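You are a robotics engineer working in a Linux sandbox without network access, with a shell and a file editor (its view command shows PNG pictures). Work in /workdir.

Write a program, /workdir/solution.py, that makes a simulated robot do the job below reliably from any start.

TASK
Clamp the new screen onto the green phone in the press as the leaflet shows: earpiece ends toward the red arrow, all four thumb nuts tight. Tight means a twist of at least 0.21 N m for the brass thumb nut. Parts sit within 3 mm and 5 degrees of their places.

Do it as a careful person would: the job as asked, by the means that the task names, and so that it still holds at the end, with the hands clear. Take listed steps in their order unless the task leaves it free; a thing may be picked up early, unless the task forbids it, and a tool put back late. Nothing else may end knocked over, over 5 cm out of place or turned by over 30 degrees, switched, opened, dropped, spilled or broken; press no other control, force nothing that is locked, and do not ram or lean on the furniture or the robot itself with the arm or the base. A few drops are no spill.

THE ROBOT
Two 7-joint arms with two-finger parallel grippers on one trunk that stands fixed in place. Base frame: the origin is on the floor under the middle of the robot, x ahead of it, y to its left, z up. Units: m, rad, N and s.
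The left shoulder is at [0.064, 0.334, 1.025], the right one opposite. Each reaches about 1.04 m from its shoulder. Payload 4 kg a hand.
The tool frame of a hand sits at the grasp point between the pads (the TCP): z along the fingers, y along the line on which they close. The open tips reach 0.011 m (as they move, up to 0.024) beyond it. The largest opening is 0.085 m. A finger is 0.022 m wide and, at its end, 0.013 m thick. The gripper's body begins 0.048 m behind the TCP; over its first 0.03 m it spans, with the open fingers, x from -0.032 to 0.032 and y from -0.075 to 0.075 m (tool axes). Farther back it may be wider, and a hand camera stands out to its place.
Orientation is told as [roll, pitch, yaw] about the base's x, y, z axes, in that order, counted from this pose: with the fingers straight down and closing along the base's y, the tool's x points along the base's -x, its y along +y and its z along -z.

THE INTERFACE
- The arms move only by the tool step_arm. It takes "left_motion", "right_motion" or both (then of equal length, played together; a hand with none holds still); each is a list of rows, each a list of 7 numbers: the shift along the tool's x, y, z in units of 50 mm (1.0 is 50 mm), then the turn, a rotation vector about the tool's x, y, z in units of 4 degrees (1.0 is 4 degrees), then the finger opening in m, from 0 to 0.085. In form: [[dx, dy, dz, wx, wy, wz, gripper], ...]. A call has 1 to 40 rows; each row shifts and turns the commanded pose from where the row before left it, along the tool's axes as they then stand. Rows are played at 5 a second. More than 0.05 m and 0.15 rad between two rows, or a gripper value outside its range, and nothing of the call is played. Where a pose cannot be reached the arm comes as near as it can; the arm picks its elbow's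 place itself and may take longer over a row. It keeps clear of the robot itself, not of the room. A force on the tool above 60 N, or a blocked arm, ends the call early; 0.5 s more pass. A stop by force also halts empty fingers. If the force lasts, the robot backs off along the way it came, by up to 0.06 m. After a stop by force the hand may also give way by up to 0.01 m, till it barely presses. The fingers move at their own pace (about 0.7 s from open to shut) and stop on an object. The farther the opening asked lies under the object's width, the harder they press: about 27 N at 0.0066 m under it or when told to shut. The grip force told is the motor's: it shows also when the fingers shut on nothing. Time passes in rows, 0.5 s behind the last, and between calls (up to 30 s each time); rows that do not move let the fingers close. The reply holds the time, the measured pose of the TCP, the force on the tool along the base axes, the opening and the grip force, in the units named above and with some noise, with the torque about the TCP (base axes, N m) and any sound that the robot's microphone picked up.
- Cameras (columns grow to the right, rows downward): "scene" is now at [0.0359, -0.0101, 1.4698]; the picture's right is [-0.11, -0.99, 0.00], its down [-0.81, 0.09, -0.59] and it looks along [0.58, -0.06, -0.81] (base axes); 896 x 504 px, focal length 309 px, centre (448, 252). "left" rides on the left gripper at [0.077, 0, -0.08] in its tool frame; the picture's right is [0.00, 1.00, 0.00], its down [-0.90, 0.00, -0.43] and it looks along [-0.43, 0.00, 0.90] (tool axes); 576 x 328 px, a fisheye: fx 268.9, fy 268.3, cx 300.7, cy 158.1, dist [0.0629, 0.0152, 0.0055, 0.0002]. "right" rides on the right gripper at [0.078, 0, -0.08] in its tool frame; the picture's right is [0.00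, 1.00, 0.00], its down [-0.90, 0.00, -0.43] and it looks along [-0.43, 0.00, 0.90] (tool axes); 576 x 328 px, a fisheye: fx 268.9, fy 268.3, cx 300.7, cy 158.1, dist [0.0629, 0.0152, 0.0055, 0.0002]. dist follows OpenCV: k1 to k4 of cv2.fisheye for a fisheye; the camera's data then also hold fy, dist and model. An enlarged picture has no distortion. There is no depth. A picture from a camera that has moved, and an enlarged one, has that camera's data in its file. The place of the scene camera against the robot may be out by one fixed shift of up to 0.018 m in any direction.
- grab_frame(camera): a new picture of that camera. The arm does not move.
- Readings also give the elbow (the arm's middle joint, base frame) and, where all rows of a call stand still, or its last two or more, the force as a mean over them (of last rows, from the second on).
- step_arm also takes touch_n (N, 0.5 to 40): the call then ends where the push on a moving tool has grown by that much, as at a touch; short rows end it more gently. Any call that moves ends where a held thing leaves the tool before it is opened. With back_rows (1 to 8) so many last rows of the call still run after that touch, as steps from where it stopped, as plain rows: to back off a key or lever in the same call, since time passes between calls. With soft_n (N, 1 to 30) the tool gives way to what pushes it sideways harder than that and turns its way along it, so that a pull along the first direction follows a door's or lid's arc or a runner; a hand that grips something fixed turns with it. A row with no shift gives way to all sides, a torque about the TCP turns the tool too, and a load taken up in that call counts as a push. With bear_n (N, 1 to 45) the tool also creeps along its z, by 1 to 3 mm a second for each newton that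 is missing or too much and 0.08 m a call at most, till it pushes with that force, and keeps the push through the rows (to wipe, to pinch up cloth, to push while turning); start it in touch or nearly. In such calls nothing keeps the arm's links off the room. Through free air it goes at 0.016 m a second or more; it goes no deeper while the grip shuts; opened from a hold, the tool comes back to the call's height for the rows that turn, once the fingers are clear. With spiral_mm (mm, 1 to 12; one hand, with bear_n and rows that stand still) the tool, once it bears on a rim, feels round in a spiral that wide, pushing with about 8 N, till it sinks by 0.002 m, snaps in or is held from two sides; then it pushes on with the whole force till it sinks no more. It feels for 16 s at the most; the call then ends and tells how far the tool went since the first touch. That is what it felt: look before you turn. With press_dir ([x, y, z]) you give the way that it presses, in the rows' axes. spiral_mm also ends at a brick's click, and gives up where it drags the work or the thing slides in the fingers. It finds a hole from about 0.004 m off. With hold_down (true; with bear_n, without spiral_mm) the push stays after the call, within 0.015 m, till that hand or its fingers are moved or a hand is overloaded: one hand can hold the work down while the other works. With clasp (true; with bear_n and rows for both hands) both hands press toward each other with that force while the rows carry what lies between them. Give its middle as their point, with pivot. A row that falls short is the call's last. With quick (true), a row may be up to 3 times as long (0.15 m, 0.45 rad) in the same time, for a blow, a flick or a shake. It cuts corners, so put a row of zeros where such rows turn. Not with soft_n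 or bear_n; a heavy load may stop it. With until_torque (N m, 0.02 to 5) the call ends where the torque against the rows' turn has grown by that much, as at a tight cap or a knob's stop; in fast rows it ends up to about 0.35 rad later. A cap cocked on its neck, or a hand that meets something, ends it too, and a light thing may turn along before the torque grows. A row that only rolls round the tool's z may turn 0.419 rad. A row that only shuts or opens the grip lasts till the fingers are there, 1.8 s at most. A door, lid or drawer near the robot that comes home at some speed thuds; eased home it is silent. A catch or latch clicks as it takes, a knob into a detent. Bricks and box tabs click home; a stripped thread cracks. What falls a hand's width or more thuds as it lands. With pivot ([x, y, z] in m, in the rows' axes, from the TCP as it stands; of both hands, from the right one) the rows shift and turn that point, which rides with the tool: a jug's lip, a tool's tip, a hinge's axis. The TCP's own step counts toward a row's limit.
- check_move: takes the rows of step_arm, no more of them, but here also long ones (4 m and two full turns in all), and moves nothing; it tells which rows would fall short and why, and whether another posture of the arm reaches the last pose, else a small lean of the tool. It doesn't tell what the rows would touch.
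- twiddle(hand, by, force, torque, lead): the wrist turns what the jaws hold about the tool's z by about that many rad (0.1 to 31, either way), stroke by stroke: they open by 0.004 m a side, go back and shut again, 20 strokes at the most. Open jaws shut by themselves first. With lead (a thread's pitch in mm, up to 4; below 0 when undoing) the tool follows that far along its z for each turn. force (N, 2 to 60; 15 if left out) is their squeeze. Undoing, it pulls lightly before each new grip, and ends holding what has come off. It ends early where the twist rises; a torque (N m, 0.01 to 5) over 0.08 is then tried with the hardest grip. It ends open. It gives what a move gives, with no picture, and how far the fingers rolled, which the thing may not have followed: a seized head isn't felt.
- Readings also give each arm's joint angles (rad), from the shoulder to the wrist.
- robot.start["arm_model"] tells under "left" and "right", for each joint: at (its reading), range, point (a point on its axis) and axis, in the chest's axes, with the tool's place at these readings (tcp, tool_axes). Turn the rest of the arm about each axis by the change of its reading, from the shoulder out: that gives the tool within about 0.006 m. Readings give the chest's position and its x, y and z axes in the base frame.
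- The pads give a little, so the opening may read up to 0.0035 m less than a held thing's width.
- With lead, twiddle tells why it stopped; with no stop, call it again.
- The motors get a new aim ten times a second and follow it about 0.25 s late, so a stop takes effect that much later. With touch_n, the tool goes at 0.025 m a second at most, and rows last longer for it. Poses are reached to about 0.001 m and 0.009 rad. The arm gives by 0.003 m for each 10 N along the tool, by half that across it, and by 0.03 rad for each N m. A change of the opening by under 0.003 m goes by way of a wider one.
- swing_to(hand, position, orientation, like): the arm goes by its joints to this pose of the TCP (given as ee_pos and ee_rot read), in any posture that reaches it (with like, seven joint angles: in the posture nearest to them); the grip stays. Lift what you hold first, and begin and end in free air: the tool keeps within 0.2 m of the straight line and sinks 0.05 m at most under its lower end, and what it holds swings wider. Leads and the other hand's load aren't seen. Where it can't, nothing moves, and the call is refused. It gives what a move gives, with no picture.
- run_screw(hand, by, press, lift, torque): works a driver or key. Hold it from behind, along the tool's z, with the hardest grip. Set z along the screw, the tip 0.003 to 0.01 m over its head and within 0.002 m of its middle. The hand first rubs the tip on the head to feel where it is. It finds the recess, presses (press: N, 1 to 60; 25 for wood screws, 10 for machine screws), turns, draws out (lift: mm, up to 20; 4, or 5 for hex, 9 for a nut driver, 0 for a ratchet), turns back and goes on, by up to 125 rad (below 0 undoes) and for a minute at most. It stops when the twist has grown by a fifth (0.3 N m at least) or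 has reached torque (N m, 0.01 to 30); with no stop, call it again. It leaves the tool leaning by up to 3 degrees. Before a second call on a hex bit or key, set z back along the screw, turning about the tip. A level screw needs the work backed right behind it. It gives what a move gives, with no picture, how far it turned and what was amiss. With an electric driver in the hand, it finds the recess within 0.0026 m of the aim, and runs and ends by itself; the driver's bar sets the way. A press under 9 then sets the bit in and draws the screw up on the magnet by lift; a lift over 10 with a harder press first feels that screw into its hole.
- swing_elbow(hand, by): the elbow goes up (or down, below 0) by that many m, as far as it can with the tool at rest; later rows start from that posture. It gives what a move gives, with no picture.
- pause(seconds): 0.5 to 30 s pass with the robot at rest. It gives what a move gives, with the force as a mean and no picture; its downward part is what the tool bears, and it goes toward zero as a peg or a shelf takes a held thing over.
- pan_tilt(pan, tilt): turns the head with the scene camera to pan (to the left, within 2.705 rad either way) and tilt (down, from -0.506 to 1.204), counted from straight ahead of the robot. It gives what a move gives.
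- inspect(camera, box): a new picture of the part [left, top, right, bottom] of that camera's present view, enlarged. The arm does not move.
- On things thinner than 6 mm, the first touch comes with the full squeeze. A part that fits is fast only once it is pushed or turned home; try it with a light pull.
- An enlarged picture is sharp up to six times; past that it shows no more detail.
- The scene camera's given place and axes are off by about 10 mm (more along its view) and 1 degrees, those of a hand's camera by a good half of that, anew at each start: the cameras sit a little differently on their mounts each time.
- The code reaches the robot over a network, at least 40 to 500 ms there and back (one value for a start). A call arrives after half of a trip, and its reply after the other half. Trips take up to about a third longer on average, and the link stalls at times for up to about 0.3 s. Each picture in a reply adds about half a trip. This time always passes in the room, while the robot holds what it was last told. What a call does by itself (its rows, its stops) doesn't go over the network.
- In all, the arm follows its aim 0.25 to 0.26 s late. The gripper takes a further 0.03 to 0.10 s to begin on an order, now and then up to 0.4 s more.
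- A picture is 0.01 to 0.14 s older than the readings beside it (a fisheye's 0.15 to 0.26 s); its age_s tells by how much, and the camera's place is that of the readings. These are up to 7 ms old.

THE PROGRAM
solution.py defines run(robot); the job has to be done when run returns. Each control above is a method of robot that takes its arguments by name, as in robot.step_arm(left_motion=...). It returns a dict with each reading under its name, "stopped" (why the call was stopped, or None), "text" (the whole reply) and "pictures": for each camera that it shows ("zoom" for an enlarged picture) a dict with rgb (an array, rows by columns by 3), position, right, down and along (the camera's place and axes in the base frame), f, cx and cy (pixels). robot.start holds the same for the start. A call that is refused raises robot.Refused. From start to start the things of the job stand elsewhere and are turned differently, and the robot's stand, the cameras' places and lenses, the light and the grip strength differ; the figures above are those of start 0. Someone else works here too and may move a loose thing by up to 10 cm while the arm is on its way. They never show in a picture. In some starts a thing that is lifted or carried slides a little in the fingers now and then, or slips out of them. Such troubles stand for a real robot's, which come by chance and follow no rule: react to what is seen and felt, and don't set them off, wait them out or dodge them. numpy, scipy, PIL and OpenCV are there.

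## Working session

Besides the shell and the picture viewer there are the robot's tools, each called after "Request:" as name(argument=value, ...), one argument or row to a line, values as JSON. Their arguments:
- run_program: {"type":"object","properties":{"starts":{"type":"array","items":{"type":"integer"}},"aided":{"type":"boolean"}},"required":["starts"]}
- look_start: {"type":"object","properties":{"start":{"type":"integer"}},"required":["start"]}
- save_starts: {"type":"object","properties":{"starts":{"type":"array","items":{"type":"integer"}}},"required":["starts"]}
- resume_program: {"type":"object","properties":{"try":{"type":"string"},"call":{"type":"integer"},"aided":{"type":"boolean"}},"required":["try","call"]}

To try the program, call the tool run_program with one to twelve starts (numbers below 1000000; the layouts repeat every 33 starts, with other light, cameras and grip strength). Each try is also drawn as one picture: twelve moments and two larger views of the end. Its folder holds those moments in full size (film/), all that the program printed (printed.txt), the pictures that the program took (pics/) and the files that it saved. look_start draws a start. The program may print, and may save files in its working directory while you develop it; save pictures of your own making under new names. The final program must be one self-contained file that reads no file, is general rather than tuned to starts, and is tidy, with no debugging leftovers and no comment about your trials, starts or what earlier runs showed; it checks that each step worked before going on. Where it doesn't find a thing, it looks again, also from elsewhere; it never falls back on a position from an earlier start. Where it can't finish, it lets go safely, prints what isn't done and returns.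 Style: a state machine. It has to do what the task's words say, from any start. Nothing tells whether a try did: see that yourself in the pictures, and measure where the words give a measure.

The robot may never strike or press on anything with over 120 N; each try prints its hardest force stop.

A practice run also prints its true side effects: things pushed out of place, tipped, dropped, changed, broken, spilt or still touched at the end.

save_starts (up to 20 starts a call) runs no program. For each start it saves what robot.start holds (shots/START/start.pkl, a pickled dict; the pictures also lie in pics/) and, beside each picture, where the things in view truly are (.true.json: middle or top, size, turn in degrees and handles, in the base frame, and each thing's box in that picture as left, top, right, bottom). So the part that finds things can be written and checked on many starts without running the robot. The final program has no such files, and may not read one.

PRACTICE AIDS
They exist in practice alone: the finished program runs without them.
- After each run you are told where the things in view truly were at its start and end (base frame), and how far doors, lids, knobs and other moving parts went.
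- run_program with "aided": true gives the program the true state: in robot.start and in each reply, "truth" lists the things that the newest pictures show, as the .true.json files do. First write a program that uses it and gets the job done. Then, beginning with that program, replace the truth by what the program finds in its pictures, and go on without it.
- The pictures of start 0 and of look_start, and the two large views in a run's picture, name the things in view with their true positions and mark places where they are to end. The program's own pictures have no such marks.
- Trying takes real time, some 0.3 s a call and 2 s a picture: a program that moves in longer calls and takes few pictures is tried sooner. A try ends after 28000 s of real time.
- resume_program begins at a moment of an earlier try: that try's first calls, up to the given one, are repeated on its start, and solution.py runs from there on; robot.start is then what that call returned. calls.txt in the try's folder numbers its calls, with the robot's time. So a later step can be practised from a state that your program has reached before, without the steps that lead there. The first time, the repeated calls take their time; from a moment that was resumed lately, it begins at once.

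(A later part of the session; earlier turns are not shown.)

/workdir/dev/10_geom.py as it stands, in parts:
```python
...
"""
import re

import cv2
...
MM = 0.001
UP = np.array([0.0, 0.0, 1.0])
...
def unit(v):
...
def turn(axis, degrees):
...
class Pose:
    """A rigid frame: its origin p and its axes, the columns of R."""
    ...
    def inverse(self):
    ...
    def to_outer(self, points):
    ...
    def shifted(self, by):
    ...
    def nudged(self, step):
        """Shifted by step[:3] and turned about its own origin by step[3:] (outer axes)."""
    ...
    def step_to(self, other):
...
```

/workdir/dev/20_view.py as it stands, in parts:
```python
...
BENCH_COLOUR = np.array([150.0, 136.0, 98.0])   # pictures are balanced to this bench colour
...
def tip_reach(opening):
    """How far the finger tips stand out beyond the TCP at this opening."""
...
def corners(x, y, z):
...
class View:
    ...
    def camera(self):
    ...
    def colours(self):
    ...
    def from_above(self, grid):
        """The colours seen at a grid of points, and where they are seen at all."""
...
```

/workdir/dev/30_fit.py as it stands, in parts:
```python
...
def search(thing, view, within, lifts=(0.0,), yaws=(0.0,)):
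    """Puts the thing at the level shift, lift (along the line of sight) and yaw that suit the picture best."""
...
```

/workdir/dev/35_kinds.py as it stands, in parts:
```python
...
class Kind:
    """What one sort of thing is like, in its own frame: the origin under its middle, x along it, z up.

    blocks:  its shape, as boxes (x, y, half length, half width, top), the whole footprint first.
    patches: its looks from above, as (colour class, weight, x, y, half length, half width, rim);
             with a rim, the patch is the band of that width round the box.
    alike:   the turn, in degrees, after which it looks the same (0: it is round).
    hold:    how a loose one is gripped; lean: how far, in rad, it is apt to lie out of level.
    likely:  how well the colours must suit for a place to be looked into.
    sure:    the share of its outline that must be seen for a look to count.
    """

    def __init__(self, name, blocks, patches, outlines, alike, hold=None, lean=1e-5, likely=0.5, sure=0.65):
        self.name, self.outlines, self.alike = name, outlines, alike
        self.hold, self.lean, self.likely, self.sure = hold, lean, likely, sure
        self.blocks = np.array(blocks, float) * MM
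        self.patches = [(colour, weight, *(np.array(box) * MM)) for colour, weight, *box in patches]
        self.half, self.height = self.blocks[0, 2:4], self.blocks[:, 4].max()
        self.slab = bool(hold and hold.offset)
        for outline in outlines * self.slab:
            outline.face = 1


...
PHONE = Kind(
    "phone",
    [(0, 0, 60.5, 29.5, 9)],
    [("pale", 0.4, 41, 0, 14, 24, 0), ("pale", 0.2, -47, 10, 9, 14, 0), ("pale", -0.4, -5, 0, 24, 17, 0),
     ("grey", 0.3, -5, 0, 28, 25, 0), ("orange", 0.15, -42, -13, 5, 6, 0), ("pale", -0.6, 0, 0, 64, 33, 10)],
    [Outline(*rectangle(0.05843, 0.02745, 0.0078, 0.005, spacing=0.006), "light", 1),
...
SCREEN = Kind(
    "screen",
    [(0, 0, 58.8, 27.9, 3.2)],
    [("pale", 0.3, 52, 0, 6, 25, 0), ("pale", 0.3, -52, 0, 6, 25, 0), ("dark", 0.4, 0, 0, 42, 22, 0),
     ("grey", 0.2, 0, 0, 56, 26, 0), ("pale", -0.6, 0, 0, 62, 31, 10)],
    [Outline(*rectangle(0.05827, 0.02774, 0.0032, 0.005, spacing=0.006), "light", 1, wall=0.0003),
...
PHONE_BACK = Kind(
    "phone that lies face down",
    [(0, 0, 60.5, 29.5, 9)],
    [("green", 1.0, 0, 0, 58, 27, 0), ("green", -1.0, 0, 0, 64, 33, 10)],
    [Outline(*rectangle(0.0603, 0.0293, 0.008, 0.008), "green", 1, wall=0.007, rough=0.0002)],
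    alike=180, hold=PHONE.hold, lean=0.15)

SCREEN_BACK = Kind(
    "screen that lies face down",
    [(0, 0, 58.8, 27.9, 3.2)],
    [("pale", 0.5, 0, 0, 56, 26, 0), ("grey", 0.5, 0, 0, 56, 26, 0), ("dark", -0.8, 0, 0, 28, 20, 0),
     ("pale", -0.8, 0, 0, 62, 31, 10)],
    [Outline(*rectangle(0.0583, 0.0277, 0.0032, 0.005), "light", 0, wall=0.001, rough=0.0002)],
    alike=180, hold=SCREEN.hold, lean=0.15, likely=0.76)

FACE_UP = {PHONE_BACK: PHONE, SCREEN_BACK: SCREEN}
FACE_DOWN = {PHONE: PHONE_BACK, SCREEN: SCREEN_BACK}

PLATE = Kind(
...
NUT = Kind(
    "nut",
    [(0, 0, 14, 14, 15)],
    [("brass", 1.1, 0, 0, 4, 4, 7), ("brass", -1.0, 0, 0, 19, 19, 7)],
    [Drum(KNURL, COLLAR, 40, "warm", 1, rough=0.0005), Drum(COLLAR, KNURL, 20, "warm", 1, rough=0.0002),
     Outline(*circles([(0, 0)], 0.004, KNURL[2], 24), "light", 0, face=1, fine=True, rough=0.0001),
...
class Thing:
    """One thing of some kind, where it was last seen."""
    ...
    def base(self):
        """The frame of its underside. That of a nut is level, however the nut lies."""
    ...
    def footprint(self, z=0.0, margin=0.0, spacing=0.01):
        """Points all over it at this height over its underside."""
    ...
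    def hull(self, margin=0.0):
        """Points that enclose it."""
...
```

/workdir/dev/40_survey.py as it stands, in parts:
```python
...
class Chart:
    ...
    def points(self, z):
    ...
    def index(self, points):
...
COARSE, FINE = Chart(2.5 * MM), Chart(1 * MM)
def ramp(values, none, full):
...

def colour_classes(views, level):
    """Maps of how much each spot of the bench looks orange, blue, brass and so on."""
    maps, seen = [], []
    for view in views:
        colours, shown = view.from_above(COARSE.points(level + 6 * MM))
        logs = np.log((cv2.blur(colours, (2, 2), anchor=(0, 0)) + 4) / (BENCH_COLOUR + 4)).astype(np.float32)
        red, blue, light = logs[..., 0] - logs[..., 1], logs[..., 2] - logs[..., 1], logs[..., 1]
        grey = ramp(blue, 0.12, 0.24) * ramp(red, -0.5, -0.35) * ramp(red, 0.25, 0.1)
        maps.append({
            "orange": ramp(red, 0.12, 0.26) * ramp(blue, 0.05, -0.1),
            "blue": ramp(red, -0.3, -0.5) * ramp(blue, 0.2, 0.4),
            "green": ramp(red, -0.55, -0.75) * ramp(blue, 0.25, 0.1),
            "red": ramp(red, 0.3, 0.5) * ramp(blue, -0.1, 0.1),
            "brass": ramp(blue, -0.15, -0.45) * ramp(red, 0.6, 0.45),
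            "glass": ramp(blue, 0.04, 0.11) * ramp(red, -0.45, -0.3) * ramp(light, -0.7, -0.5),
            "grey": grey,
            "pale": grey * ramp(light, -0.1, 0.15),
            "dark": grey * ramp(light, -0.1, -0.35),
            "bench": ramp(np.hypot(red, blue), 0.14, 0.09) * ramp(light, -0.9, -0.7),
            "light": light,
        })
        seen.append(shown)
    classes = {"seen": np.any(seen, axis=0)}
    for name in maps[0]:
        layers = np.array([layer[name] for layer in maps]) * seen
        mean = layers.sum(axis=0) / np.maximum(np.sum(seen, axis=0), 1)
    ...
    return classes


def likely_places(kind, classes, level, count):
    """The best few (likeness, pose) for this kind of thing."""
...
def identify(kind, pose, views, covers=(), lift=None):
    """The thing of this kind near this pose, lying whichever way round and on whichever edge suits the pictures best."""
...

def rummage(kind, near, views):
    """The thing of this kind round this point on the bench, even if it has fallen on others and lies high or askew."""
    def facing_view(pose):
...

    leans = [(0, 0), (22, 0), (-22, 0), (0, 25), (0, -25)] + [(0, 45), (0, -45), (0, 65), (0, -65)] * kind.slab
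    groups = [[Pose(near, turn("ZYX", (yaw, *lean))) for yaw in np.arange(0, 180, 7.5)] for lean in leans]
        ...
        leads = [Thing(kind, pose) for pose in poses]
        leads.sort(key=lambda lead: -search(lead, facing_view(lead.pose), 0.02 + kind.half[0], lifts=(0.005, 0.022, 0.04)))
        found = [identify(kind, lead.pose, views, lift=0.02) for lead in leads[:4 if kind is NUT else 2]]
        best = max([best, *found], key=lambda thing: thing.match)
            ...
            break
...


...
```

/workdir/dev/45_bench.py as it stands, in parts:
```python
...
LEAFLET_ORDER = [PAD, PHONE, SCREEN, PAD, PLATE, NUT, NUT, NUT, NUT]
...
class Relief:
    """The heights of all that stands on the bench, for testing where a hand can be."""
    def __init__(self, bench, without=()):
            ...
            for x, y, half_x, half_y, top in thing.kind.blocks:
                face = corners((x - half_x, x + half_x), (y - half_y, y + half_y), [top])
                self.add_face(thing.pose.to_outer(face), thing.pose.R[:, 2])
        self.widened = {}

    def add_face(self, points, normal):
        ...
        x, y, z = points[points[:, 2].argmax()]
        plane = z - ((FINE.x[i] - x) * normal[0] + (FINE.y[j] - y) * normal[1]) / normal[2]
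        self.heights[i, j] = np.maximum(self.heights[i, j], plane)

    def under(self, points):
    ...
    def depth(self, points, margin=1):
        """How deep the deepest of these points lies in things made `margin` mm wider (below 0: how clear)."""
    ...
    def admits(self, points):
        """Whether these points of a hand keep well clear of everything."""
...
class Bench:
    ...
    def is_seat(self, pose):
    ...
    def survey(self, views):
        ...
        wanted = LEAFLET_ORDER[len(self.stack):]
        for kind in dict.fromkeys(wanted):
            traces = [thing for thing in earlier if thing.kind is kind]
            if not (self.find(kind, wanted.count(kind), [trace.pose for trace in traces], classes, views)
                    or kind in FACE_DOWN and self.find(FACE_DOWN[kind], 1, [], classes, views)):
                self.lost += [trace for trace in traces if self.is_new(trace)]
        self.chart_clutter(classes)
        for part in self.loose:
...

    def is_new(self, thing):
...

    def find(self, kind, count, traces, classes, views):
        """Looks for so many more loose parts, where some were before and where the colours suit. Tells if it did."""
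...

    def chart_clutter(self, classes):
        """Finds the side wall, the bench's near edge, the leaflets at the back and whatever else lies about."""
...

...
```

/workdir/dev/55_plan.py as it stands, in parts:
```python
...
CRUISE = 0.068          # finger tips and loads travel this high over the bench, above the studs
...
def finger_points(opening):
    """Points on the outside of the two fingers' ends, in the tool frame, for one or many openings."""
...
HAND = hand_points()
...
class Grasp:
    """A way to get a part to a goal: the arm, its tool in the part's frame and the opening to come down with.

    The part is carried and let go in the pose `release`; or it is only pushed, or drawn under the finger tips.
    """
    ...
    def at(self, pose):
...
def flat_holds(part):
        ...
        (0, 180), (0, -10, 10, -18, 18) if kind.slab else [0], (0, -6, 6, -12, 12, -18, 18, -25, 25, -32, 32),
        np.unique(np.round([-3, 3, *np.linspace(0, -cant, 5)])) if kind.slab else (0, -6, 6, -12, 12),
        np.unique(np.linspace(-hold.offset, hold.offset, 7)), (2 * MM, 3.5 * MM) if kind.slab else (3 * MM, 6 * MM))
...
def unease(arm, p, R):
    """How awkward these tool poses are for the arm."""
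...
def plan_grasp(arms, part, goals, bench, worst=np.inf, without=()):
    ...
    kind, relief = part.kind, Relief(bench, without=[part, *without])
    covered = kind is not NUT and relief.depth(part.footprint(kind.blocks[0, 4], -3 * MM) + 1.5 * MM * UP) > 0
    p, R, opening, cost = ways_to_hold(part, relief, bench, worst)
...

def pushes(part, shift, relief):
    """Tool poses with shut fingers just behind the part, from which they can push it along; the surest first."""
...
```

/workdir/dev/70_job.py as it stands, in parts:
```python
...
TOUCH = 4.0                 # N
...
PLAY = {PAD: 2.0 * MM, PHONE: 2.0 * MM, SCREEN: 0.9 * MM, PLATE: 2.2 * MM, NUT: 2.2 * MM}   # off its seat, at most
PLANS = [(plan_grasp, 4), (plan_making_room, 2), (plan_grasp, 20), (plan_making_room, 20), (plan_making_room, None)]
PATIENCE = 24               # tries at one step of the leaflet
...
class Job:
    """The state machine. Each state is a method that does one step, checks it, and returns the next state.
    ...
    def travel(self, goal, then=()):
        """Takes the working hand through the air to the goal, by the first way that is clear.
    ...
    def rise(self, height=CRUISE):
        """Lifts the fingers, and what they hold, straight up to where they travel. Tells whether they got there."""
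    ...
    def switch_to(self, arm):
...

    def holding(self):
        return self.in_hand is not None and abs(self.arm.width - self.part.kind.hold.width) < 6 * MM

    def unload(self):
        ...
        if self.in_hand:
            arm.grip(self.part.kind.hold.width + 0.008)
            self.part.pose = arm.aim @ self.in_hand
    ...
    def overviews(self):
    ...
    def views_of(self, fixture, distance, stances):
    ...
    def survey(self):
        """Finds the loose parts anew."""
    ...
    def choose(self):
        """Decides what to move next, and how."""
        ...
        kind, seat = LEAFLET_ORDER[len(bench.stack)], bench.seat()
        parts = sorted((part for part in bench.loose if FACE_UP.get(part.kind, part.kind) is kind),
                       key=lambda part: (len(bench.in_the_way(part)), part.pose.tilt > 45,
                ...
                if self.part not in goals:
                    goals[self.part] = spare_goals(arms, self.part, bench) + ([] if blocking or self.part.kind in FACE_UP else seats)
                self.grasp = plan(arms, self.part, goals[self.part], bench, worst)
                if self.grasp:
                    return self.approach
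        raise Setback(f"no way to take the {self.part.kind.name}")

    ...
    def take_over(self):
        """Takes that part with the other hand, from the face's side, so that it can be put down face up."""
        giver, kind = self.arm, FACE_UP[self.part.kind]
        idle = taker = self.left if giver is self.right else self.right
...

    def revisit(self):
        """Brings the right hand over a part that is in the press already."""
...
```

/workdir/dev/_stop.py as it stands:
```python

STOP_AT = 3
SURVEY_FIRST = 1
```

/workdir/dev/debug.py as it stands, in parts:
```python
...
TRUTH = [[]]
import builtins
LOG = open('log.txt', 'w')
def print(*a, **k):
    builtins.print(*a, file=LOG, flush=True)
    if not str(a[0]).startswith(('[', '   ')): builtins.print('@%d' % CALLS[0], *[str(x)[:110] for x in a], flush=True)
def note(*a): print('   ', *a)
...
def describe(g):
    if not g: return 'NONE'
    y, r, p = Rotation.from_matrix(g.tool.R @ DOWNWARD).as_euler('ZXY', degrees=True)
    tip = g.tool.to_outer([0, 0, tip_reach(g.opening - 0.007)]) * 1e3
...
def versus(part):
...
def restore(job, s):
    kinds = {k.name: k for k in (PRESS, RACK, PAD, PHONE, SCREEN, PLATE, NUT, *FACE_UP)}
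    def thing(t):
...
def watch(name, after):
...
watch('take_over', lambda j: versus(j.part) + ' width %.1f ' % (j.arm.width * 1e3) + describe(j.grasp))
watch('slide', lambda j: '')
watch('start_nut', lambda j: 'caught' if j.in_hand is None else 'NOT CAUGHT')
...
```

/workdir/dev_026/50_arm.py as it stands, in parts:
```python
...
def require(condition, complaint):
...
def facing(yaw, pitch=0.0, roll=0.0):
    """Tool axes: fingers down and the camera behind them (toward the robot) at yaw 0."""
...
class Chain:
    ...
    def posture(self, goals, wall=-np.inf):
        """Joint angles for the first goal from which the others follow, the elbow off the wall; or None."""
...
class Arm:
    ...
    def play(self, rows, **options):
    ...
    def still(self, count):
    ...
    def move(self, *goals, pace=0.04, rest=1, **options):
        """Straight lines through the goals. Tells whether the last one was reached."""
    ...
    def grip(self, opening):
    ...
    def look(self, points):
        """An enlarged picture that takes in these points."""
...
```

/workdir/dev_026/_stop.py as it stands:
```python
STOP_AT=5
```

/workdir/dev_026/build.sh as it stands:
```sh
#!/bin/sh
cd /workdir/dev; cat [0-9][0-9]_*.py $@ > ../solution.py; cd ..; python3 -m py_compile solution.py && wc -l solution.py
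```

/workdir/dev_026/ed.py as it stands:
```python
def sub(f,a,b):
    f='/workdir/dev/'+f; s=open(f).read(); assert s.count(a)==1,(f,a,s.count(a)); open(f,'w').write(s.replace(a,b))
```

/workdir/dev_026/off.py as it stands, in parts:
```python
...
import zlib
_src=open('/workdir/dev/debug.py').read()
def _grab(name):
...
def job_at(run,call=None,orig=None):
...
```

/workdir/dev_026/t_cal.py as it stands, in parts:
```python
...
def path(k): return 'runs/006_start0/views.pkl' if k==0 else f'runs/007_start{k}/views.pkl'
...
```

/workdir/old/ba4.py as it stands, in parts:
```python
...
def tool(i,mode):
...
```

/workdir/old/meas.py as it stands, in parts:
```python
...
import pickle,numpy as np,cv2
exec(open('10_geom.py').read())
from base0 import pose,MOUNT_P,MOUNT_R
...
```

```bash
cd /workdir/dev; cat > /tmp/e8.py <<'E'
import sys; sys.path.insert(0,'/workdir/dev')
from ed import sub
S='40_survey.py'; B='45_bench.py'; P='55_plan.py'; J='70_job.py'
def cut(f,a,b,new):
    s=open('/workdir/dev/'+f).read(); i=s.index(a); j=s.index(b,i); open('/workdir/dev/'+f,'w').write(s[:i]+new+s[j:])
cut(S,'def colour_classes(','    classes = {"seen"','''def classify(colours):
    """How much each of these colours looks orange, blue, brass and so on."""
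    logs = np.log((colours + 4) / (BENCH_COLOUR + 4)).astype(np.float32)
    red, blue, light = logs[..., 0] - logs[..., 1], logs[..., 2] - logs[..., 1], logs[..., 1]
    grey = ramp(blue, 0.12, 0.24) * ramp(red, -0.5, -0.35) * ramp(red, 0.25, 0.1)
    return {
        "orange": ramp(red, 0.12, 0.26) * ramp(blue, 0.05, -0.1),
        "blue": ramp(red, -0.3, -0.5) * ramp(blue, 0.2, 0.4),
        "green": ramp(red, -0.55, -0.75) * ramp(blue, 0.25, 0.1),
        "red": ramp(red, 0.3, 0.5) * ramp(blue, -0.1, 0.1),
        "brass": ramp(blue, -0.15, -0.45) * ramp(red, 0.6, 0.45),
        "glass": ramp(blue, 0.04, 0.11) * ramp(red, -0.45, -0.3) * ramp(light, -0.7, -0.5),
        "grey": grey,
        "pale": grey * ramp(light, -0.1, 0.15),
        "dark": grey * ramp(light, -0.1, -0.35),
        "bench": ramp(np.hypot(red, blue), 0.14, 0.09) * ramp(light, -0.9, -0.7),
        "light": light,
    }


def colour_classes(views, level):
    """Maps of the bench for each class of colours."""
    pictures, seen = zip(*(view.from_above(COARSE.points(level + 6 * MM)) for view in views))
    maps = [classify(cv2.blur(colours, (2, 2), anchor=(0, 0))) for colours in pictures]
''')
cut(S,'def rummage(','    leans = [','''def best_view(pose, views):
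    """The view that is near this pose and sees its top squarely."""
    return max(views, key=lambda view: pose.R[:, 2] @ unit(view.camera.p - pose.p) - np.linalg.norm(view.camera.p - pose.p))


def has_its_colours(thing, views):
    """Whether the thing's top looks as it should; an outline alone does not tell a plain back from other slabs."""
    view, likeness = best_view(thing.pose, views), 0.0
    for colour, weight, x, y, half_x, half_y, rim in thing.kind.patches:
        patch = corners(x + np.linspace(-half_x, half_x, 13), y + np.linspace(-half_y, half_y, 7), [thing.kind.height])
        likeness += (not rim) * weight * classify(view.from_above(thing.pose.to_outer(patch)[None])[0])[colour].mean()
    return likeness > 0.4


def rummage(kind, near, views):
    """The thing of this kind round this point on the bench, even if it has fallen on others and lies high or askew."""
''')
sub(S,'''        leads.sort(key=lambda lead: -search(lead, facing_view(lead.pose), 0.02 + kind.half[0], lifts=(0.005, 0.022, 0.04)))
''','''        view = best_view(Pose(near), views)
        leads.sort(key=lambda lead: -search(lead, best_view(lead.pose, views) if kind.slab else view,
                                            0.02 + kind.half[0], lifts=(0.005, 0.022, 0.04)))
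''')
cut(B,'        for kind in dict.fromkeys(wanted):','        self.chart_clutter','''        for kind in dict.fromkeys(wanted):
            traces = [thing for thing in earlier if thing.kind.face_up is kind]
            if not self.find(kind, wanted.count(kind), [trace.pose for trace in traces], classes, views):
                self.lost += [trace for trace in traces if self.is_new(trace)]
''')
cut(B,'    def find(self','    def chart_clutter','''    def leads(self, kind, classes):
        """Poses in which the colours of the bench suit this kind of part."""
        relief = Relief(self)
        places = likely_places(kind, classes, self.level, 3 * LEAFLET_ORDER.count(kind.face_up))
        return [Pose([*pose.p[:2], np.median(relief.under(Thing(kind, pose).footprint())) + 0.02 * kind.lean], pose.R)
                for likeness, pose in places if likeness > kind.likely]

    def find(self, wanted, count, traces, classes, views):
        """Looks for so many more loose parts, where some were before and where the colours suit. Tells if it did."""
        seat = [self.seat()] * (wanted is LEAFLET_ORDER[len(self.stack)])
        leads = [(kind, lead) for kind in (wanted, *BACKS) if kind.face_up is wanted
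                 for lead in traces + self.leads(kind, classes) + seat]
        for thorough in (False, True):
            for kind, lead in leads:
                if count and self.is_new(Thing(kind, lead)):
                    thing = (rummage(kind, np.r_[lead.p[:2], self.level], views) if thorough
                             else identify(kind, lead, views, self.loose))
                    if thing.match > kind.sure and self.is_new(thing) and (kind is wanted or has_its_colours(thing, views)):
                        self.loose.append(thing)
                        count -= 1
        return count == 0

''')
sub(B,'''(y - half_y, y + half_y), [top])
''','''(y - half_y, y + half_y), (0, top))
''')
sub(B,'''/ normal[2]
        self.heights[i, j] = np.maximum(self.heights[i, j], plane)''','''/ max(normal[2], 0.01)
        self.heights[i, j] = np.maximum(self.heights[i, j], np.minimum(plane, z))''')
sub(B,'''                face = corners((x - half_x''','''                block = corners((x - half_x''')
sub(B,'thing.pose.to_outer(face)','thing.pose.to_outer(block)')
K='35_kinds.py'
sub(K,'''FACE_UP = {PHONE_BACK: PHONE, SCREEN_BACK: SCREEN}
FACE_DOWN = {PHONE: PHONE_BACK, SCREEN: SCREEN_BACK}
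''','''BACKS = PHONE_BACK, SCREEN_BACK
''')
sub(K,'alike=180, hold=PHONE.hold, lean=0.15)','alike=180, hold=PHONE.hold, lean=0.15, face_up=PHONE)')
sub(K,'likely=0.76)','likely=0.76, face_up=SCREEN)')
sub(K,'sure=0.65):','sure=0.65, face_up=None):')
sub(K,'self.name, self.outlines, self.alike = name, outlines, alike','self.name, self.outlines, self.alike, self.face_up = name, outlines, alike, face_up or self')
sub(K,'''for a look to count.
''','''for a look to count.
    face_up: the kind that it is the back of.
''')
s=open('/workdir/dev/'+J).read()
s=s.replace('FACE_UP.get(part.kind, part.kind)','part.kind.face_up').replace('FACE_UP[self.part.kind]','self.part.kind.face_up').replace('in FACE_UP','in BACKS')
open('/workdir/dev/'+J,'w').write(s)
sub('debug.py','*FACE_UP','*BACKS')
sub(P,'np.linspace(0, -cant, 5)','np.linspace(0, -np.clip(cant, -22, 22), 5)')
sub(P,'''    covered = kind is not NUT and''','''    covered = kind.slab and''')
sub(P,'''def pushes(''','''def plan_pinch(arms, part, goals, bench, worst):
    """A way to pinch a slab that stands on its long edge, and to lean it down face up on a spare place; or None.

    The hand may be more upright than the slab, which turns to the fingers as they close.
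    """
    kind, relief, high = part.kind, Relief(bench, without=[part]), np.sign(part.pose.R[2, 1])
    if not kind.slab or abs(part.pose.R[2, 1]) < 0.4:
        return None
    opening = kind.height + 0.022
    leaning = Pose(0.03 * UP, turn("x", high * (135 if kind in BACKS else 45)))

    def has_room(arm, tool):
        return (relief.admits(tool.to_outer(HAND)) and relief.depth(tool.to_outer(finger_points(opening)), 3) < 0
                and unease(arm, tool.p[None], tool.R[None])[0] < 1.2
                and arm.chain.posture([tool.shifted(0.04 * UP), tool], bench.wall) is not None)

    for arm, upright, offset, yaw in itertools.product(arms, (0, 12, 25), (0, -15, 15, -30, 30), (0, 180)):
        tips = Pose([offset * MM, high * (kind.half[1] - 0.014), kind.height / 2])
        taking, holding = (tips @ Pose(R=turn("x", high * (angle - 90)) @ facing(yaw)) @ Pose(-tip_reach(opening) * UP)
                           for angle in (upright, 0))
        if has_room(arm, part.pose @ taking):
            for goal, _ in goals:
                if not bench.is_seat(goal) and has_room(arm, goal @ leaning @ holding):
                    return Grasp("pinch", arm, taking, opening, goal, goal @ leaning @ holding @ taking.inverse())
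    return None


def pushes(''')
sub(P,'''The part is carried and let go in the pose `release`;''','''The part is carried, or pinched by its edge, and let go in the pose `release`;
   ''')
sub('10_geom.py','import re\n','import itertools\nimport re\n')
sub(J,'''PLANS = [(plan_grasp, 4), (plan_making_room, 2), (plan_grasp, 20), (plan_making_room, 20), (plan_making_room, None)]''',
'''PLANS = [(plan_grasp, 4), (plan_pinch, None), (plan_making_room, 2),        # in turn, with the worst cost of a grasp
         (plan_grasp, 20), (plan_making_room, 20), (plan_making_room, None)]''')
sub(J,'''                    return self.approach
''','''                    return self.lay_flat if self.grasp.manner == "pinch" else self.approach
''')
sub(J,'''    def holding(self):
        return self.in_hand is not None and abs(self.arm.width - self.part.kind.hold.width) < 6 * MM
''','''    def held_width(self):
        return self.part.kind.height if self.grasp.manner == "pinch" else self.part.kind.hold.width

    def holding(self):
        return self.in_hand is not None and abs(self.arm.width - self.held_width()) < 6 * MM
''')
sub(J,'arm.grip(self.part.kind.hold.width + 0.008)','arm.grip(self.held_width() + 0.008)')
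sub(J,'''    def revisit(self):''','''    def lay_flat(self):
        """Pinches a slab that stands on edge, and leans it down on a spare place, where it comes to lie face up."""
        part, grasp = self.part, self.grasp
        self.switch_to(grasp.arm)
        arm, self.source, release = self.arm, grasp.at(part.pose), grasp.at(grasp.release)
        arm.grip(grasp.opening)
        self.travel(self.source @ Pose(-0.04 * UP), then=[self.source])
        require(arm.move(self.source, pace=0.005, touch_n=TOUCH), f"the fingers met something by the {part.kind.name}")
        arm.grip(max(part.kind.height - 0.007, 0))
        self.in_hand = grasp.tool.inverse()
        require(self.rise(CRUISE + 0.01) and self.holding(), f"the {part.kind.name} did not come up")
        self.travel(release.shifted(CRUISE * UP), then=[release])
        arm.move(release.shifted(-0.02 * UP), pace=0.004, touch_n=TOUCH)
        arm.grip(grasp.opening)
        self.in_hand, part.pose = None, grasp.goal
        require(arm.move(arm.aim @ Pose(-0.04 * UP), pace=0.005, touch_n=15) and self.rise(), "the fingers are caught")
        return self.survey

    def revisit(self):''')
sub('debug.py',"watch('slide',","watch('lay_flat', lambda j: versus(j.part))\nwatch('slide',")
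E
python3 /tmp/e8.py; ./build.sh debug.py; cat > t_tmp.py <<'E'
from off import *
from t_back import overviews
import time
for run,c,n in (('035_start3',None,0),('032_start1',None,-1),('032_start4',None,-1),('031_start3',70,-1)):
    j=job_at(run,c); b=j.bench
    vs=overviews(views_of(run,j))[n]; b.loose=[]; t0=time.time()
    b.survey(vs); print(run,[(t.kind.name[:3]+'B'*(t.kind in BACKS),round(t.match,2)) for t in b.loose],round(time.time()-t0,1))
    print(j.choose().__name__,describe(j.grasp))
E
python3 t_tmp.py
```

```text
2186 solution.py
035_start3 [('pho', np.float64(1.0)), ('scr', np.float64(0.92)), ('pad', np.float64(1.0)), ('pla', np.float64(0.82)), ('nut', np.float64(0.98)), ('nut', np.float64(0.92)), ('nut', np.float64(0.95)), ('nut', np.float64(0.86))] 21.1
lay_flat pinch r c0.0 y0 p0 r90.0 x0,-15 z4.5 o31 goal [ 430.   -330.    739.98]
032_start1 [('pad', np.float64(0.99)), ('pad', np.float64(1.0)), ('phoB', np.float64(0.97)), ('scrB', np.float64(1.0)), ('pla', np.float64(0.95)), ('nut', np.float64(0.92)), ('nut', np.float64(0.9)), ('nut', np.float64(0.88)), ('nut', np.float64(0.87))] 13.4
approach carry r c0.0 y180 p0 r0.0 x0,0 z-1.5 o66 goal [ 580.36 -164.79  751.94]
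032_start4 [('pad', np.float64(1.0)), ('pad', np.float64(0.68)), ('pho', np.float64(1.0)), ('scrB', np.float64(1.0)), ('pla', np.float64(0.98)), ('nut', np.float64(0.98)), ('nut', np.float64(0.89)), ('nut', np.float64(0.9)), ('nut', np.float64(1.0))] 19.7
approach carry r c1.6 y-0 p0 r-3.0 x-8,-0 z-1.3 o66 goal [ 479.89 -214.81  751.82]
031_start3 [('phoB', np.float64(0.91)), ('scr', np.float64(1.0)), ('pad', np.float64(1.0)), ('pla', np.float64(0.91)), ('nut', np.float64(0.98)), ('nut', np.float64(0.9)), ('nut', np.float64(0.9)), ('nut', np.float64(0.97))] 15.3
approach carry r c3.6 y180 p0 r0.0 x0,0 z1.5 o66 goal [ 430.   -330.    739.98]<sys>:0: UserWarning: Gimbal lock detected. Setting third angle to zero since it is not possible to uniquely determine all angles.
```

```bash
cd /workdir/dev; cat > x_chaos.py <<'E'

_carry, DROPPED = Job.carry, set()
RNG = np.random.default_rng(int(time.time() * 1000) % 100000)
def carry(self):
    step, goal = len(self.bench.stack), self.grasp.goal
    if step not in DROPPED and self.bench.is_seat(goal) and RNG.random() < CHANCE[self.part.kind.name]:
        here = self.arm.aim
        tool = (self.grasp.release @ self.in_hand.inverse()).shifted((self.bench.level + CRUISE - Thing(self.part.kind, goal).base.p[2]) * UP)
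        way = tool.step_to(here); d = RNG.uniform(0.01, 0.10)
        try:
            self.travel(tool.nudged(way * min(1, d / np.linalg.norm(way[:2]))).shifted(0.01 * UP))
            DROPPED.add(step)
            self.arm.grip(self.part.kind.hold.width + 0.01); self.arm.play(self.arm.still(5)); self.arm.grip(self.part.kind.hold.width - 0.009)
            self.arm.look(self.bench.press.hull(0.05))
            self.part.pose = goal
            print('DROP %s %.0f' % (self.part.kind.name, d * 1e3), versus(self.part).split('|')[-1])
        except Setback as e: print('no drop', e)
    elif self.bench.is_seat(goal): DROPPED.add(step)
    return _carry(self)
Job.carry = carry
CHANCE = {'pad': 0.5, 'phone': 1, 'screen': 1, 'plate': 1, 'nut': 0.5}
E
python3 - <<'E'
from ed import sub
sub('debug.py',"    y, r, p = Rotation","    if g.manner == 'pinch': return 'pinch %s x%.0f goal %s' % (g.arm.name[0], g.tool.p[0] * 1e3, g.goal.p * 1e3)\n    y, r, p = Rotation")
sub('debug.py',"if not str(a[0]).startswith(('[', '   ')):","if not str(a[0]).startswith(('[', '   ')) and (a[0] != LAST[0]):\n        LAST[0] = a[0];")
sub('debug.py',"import builtins\n","import builtins\nLAST = [None]\n")
E
printf '\nSTOP_AT = 5\n' > _stop.py; ./build.sh debug.py _stop.py x_chaos.py
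```

```text
2212 solution.py
```

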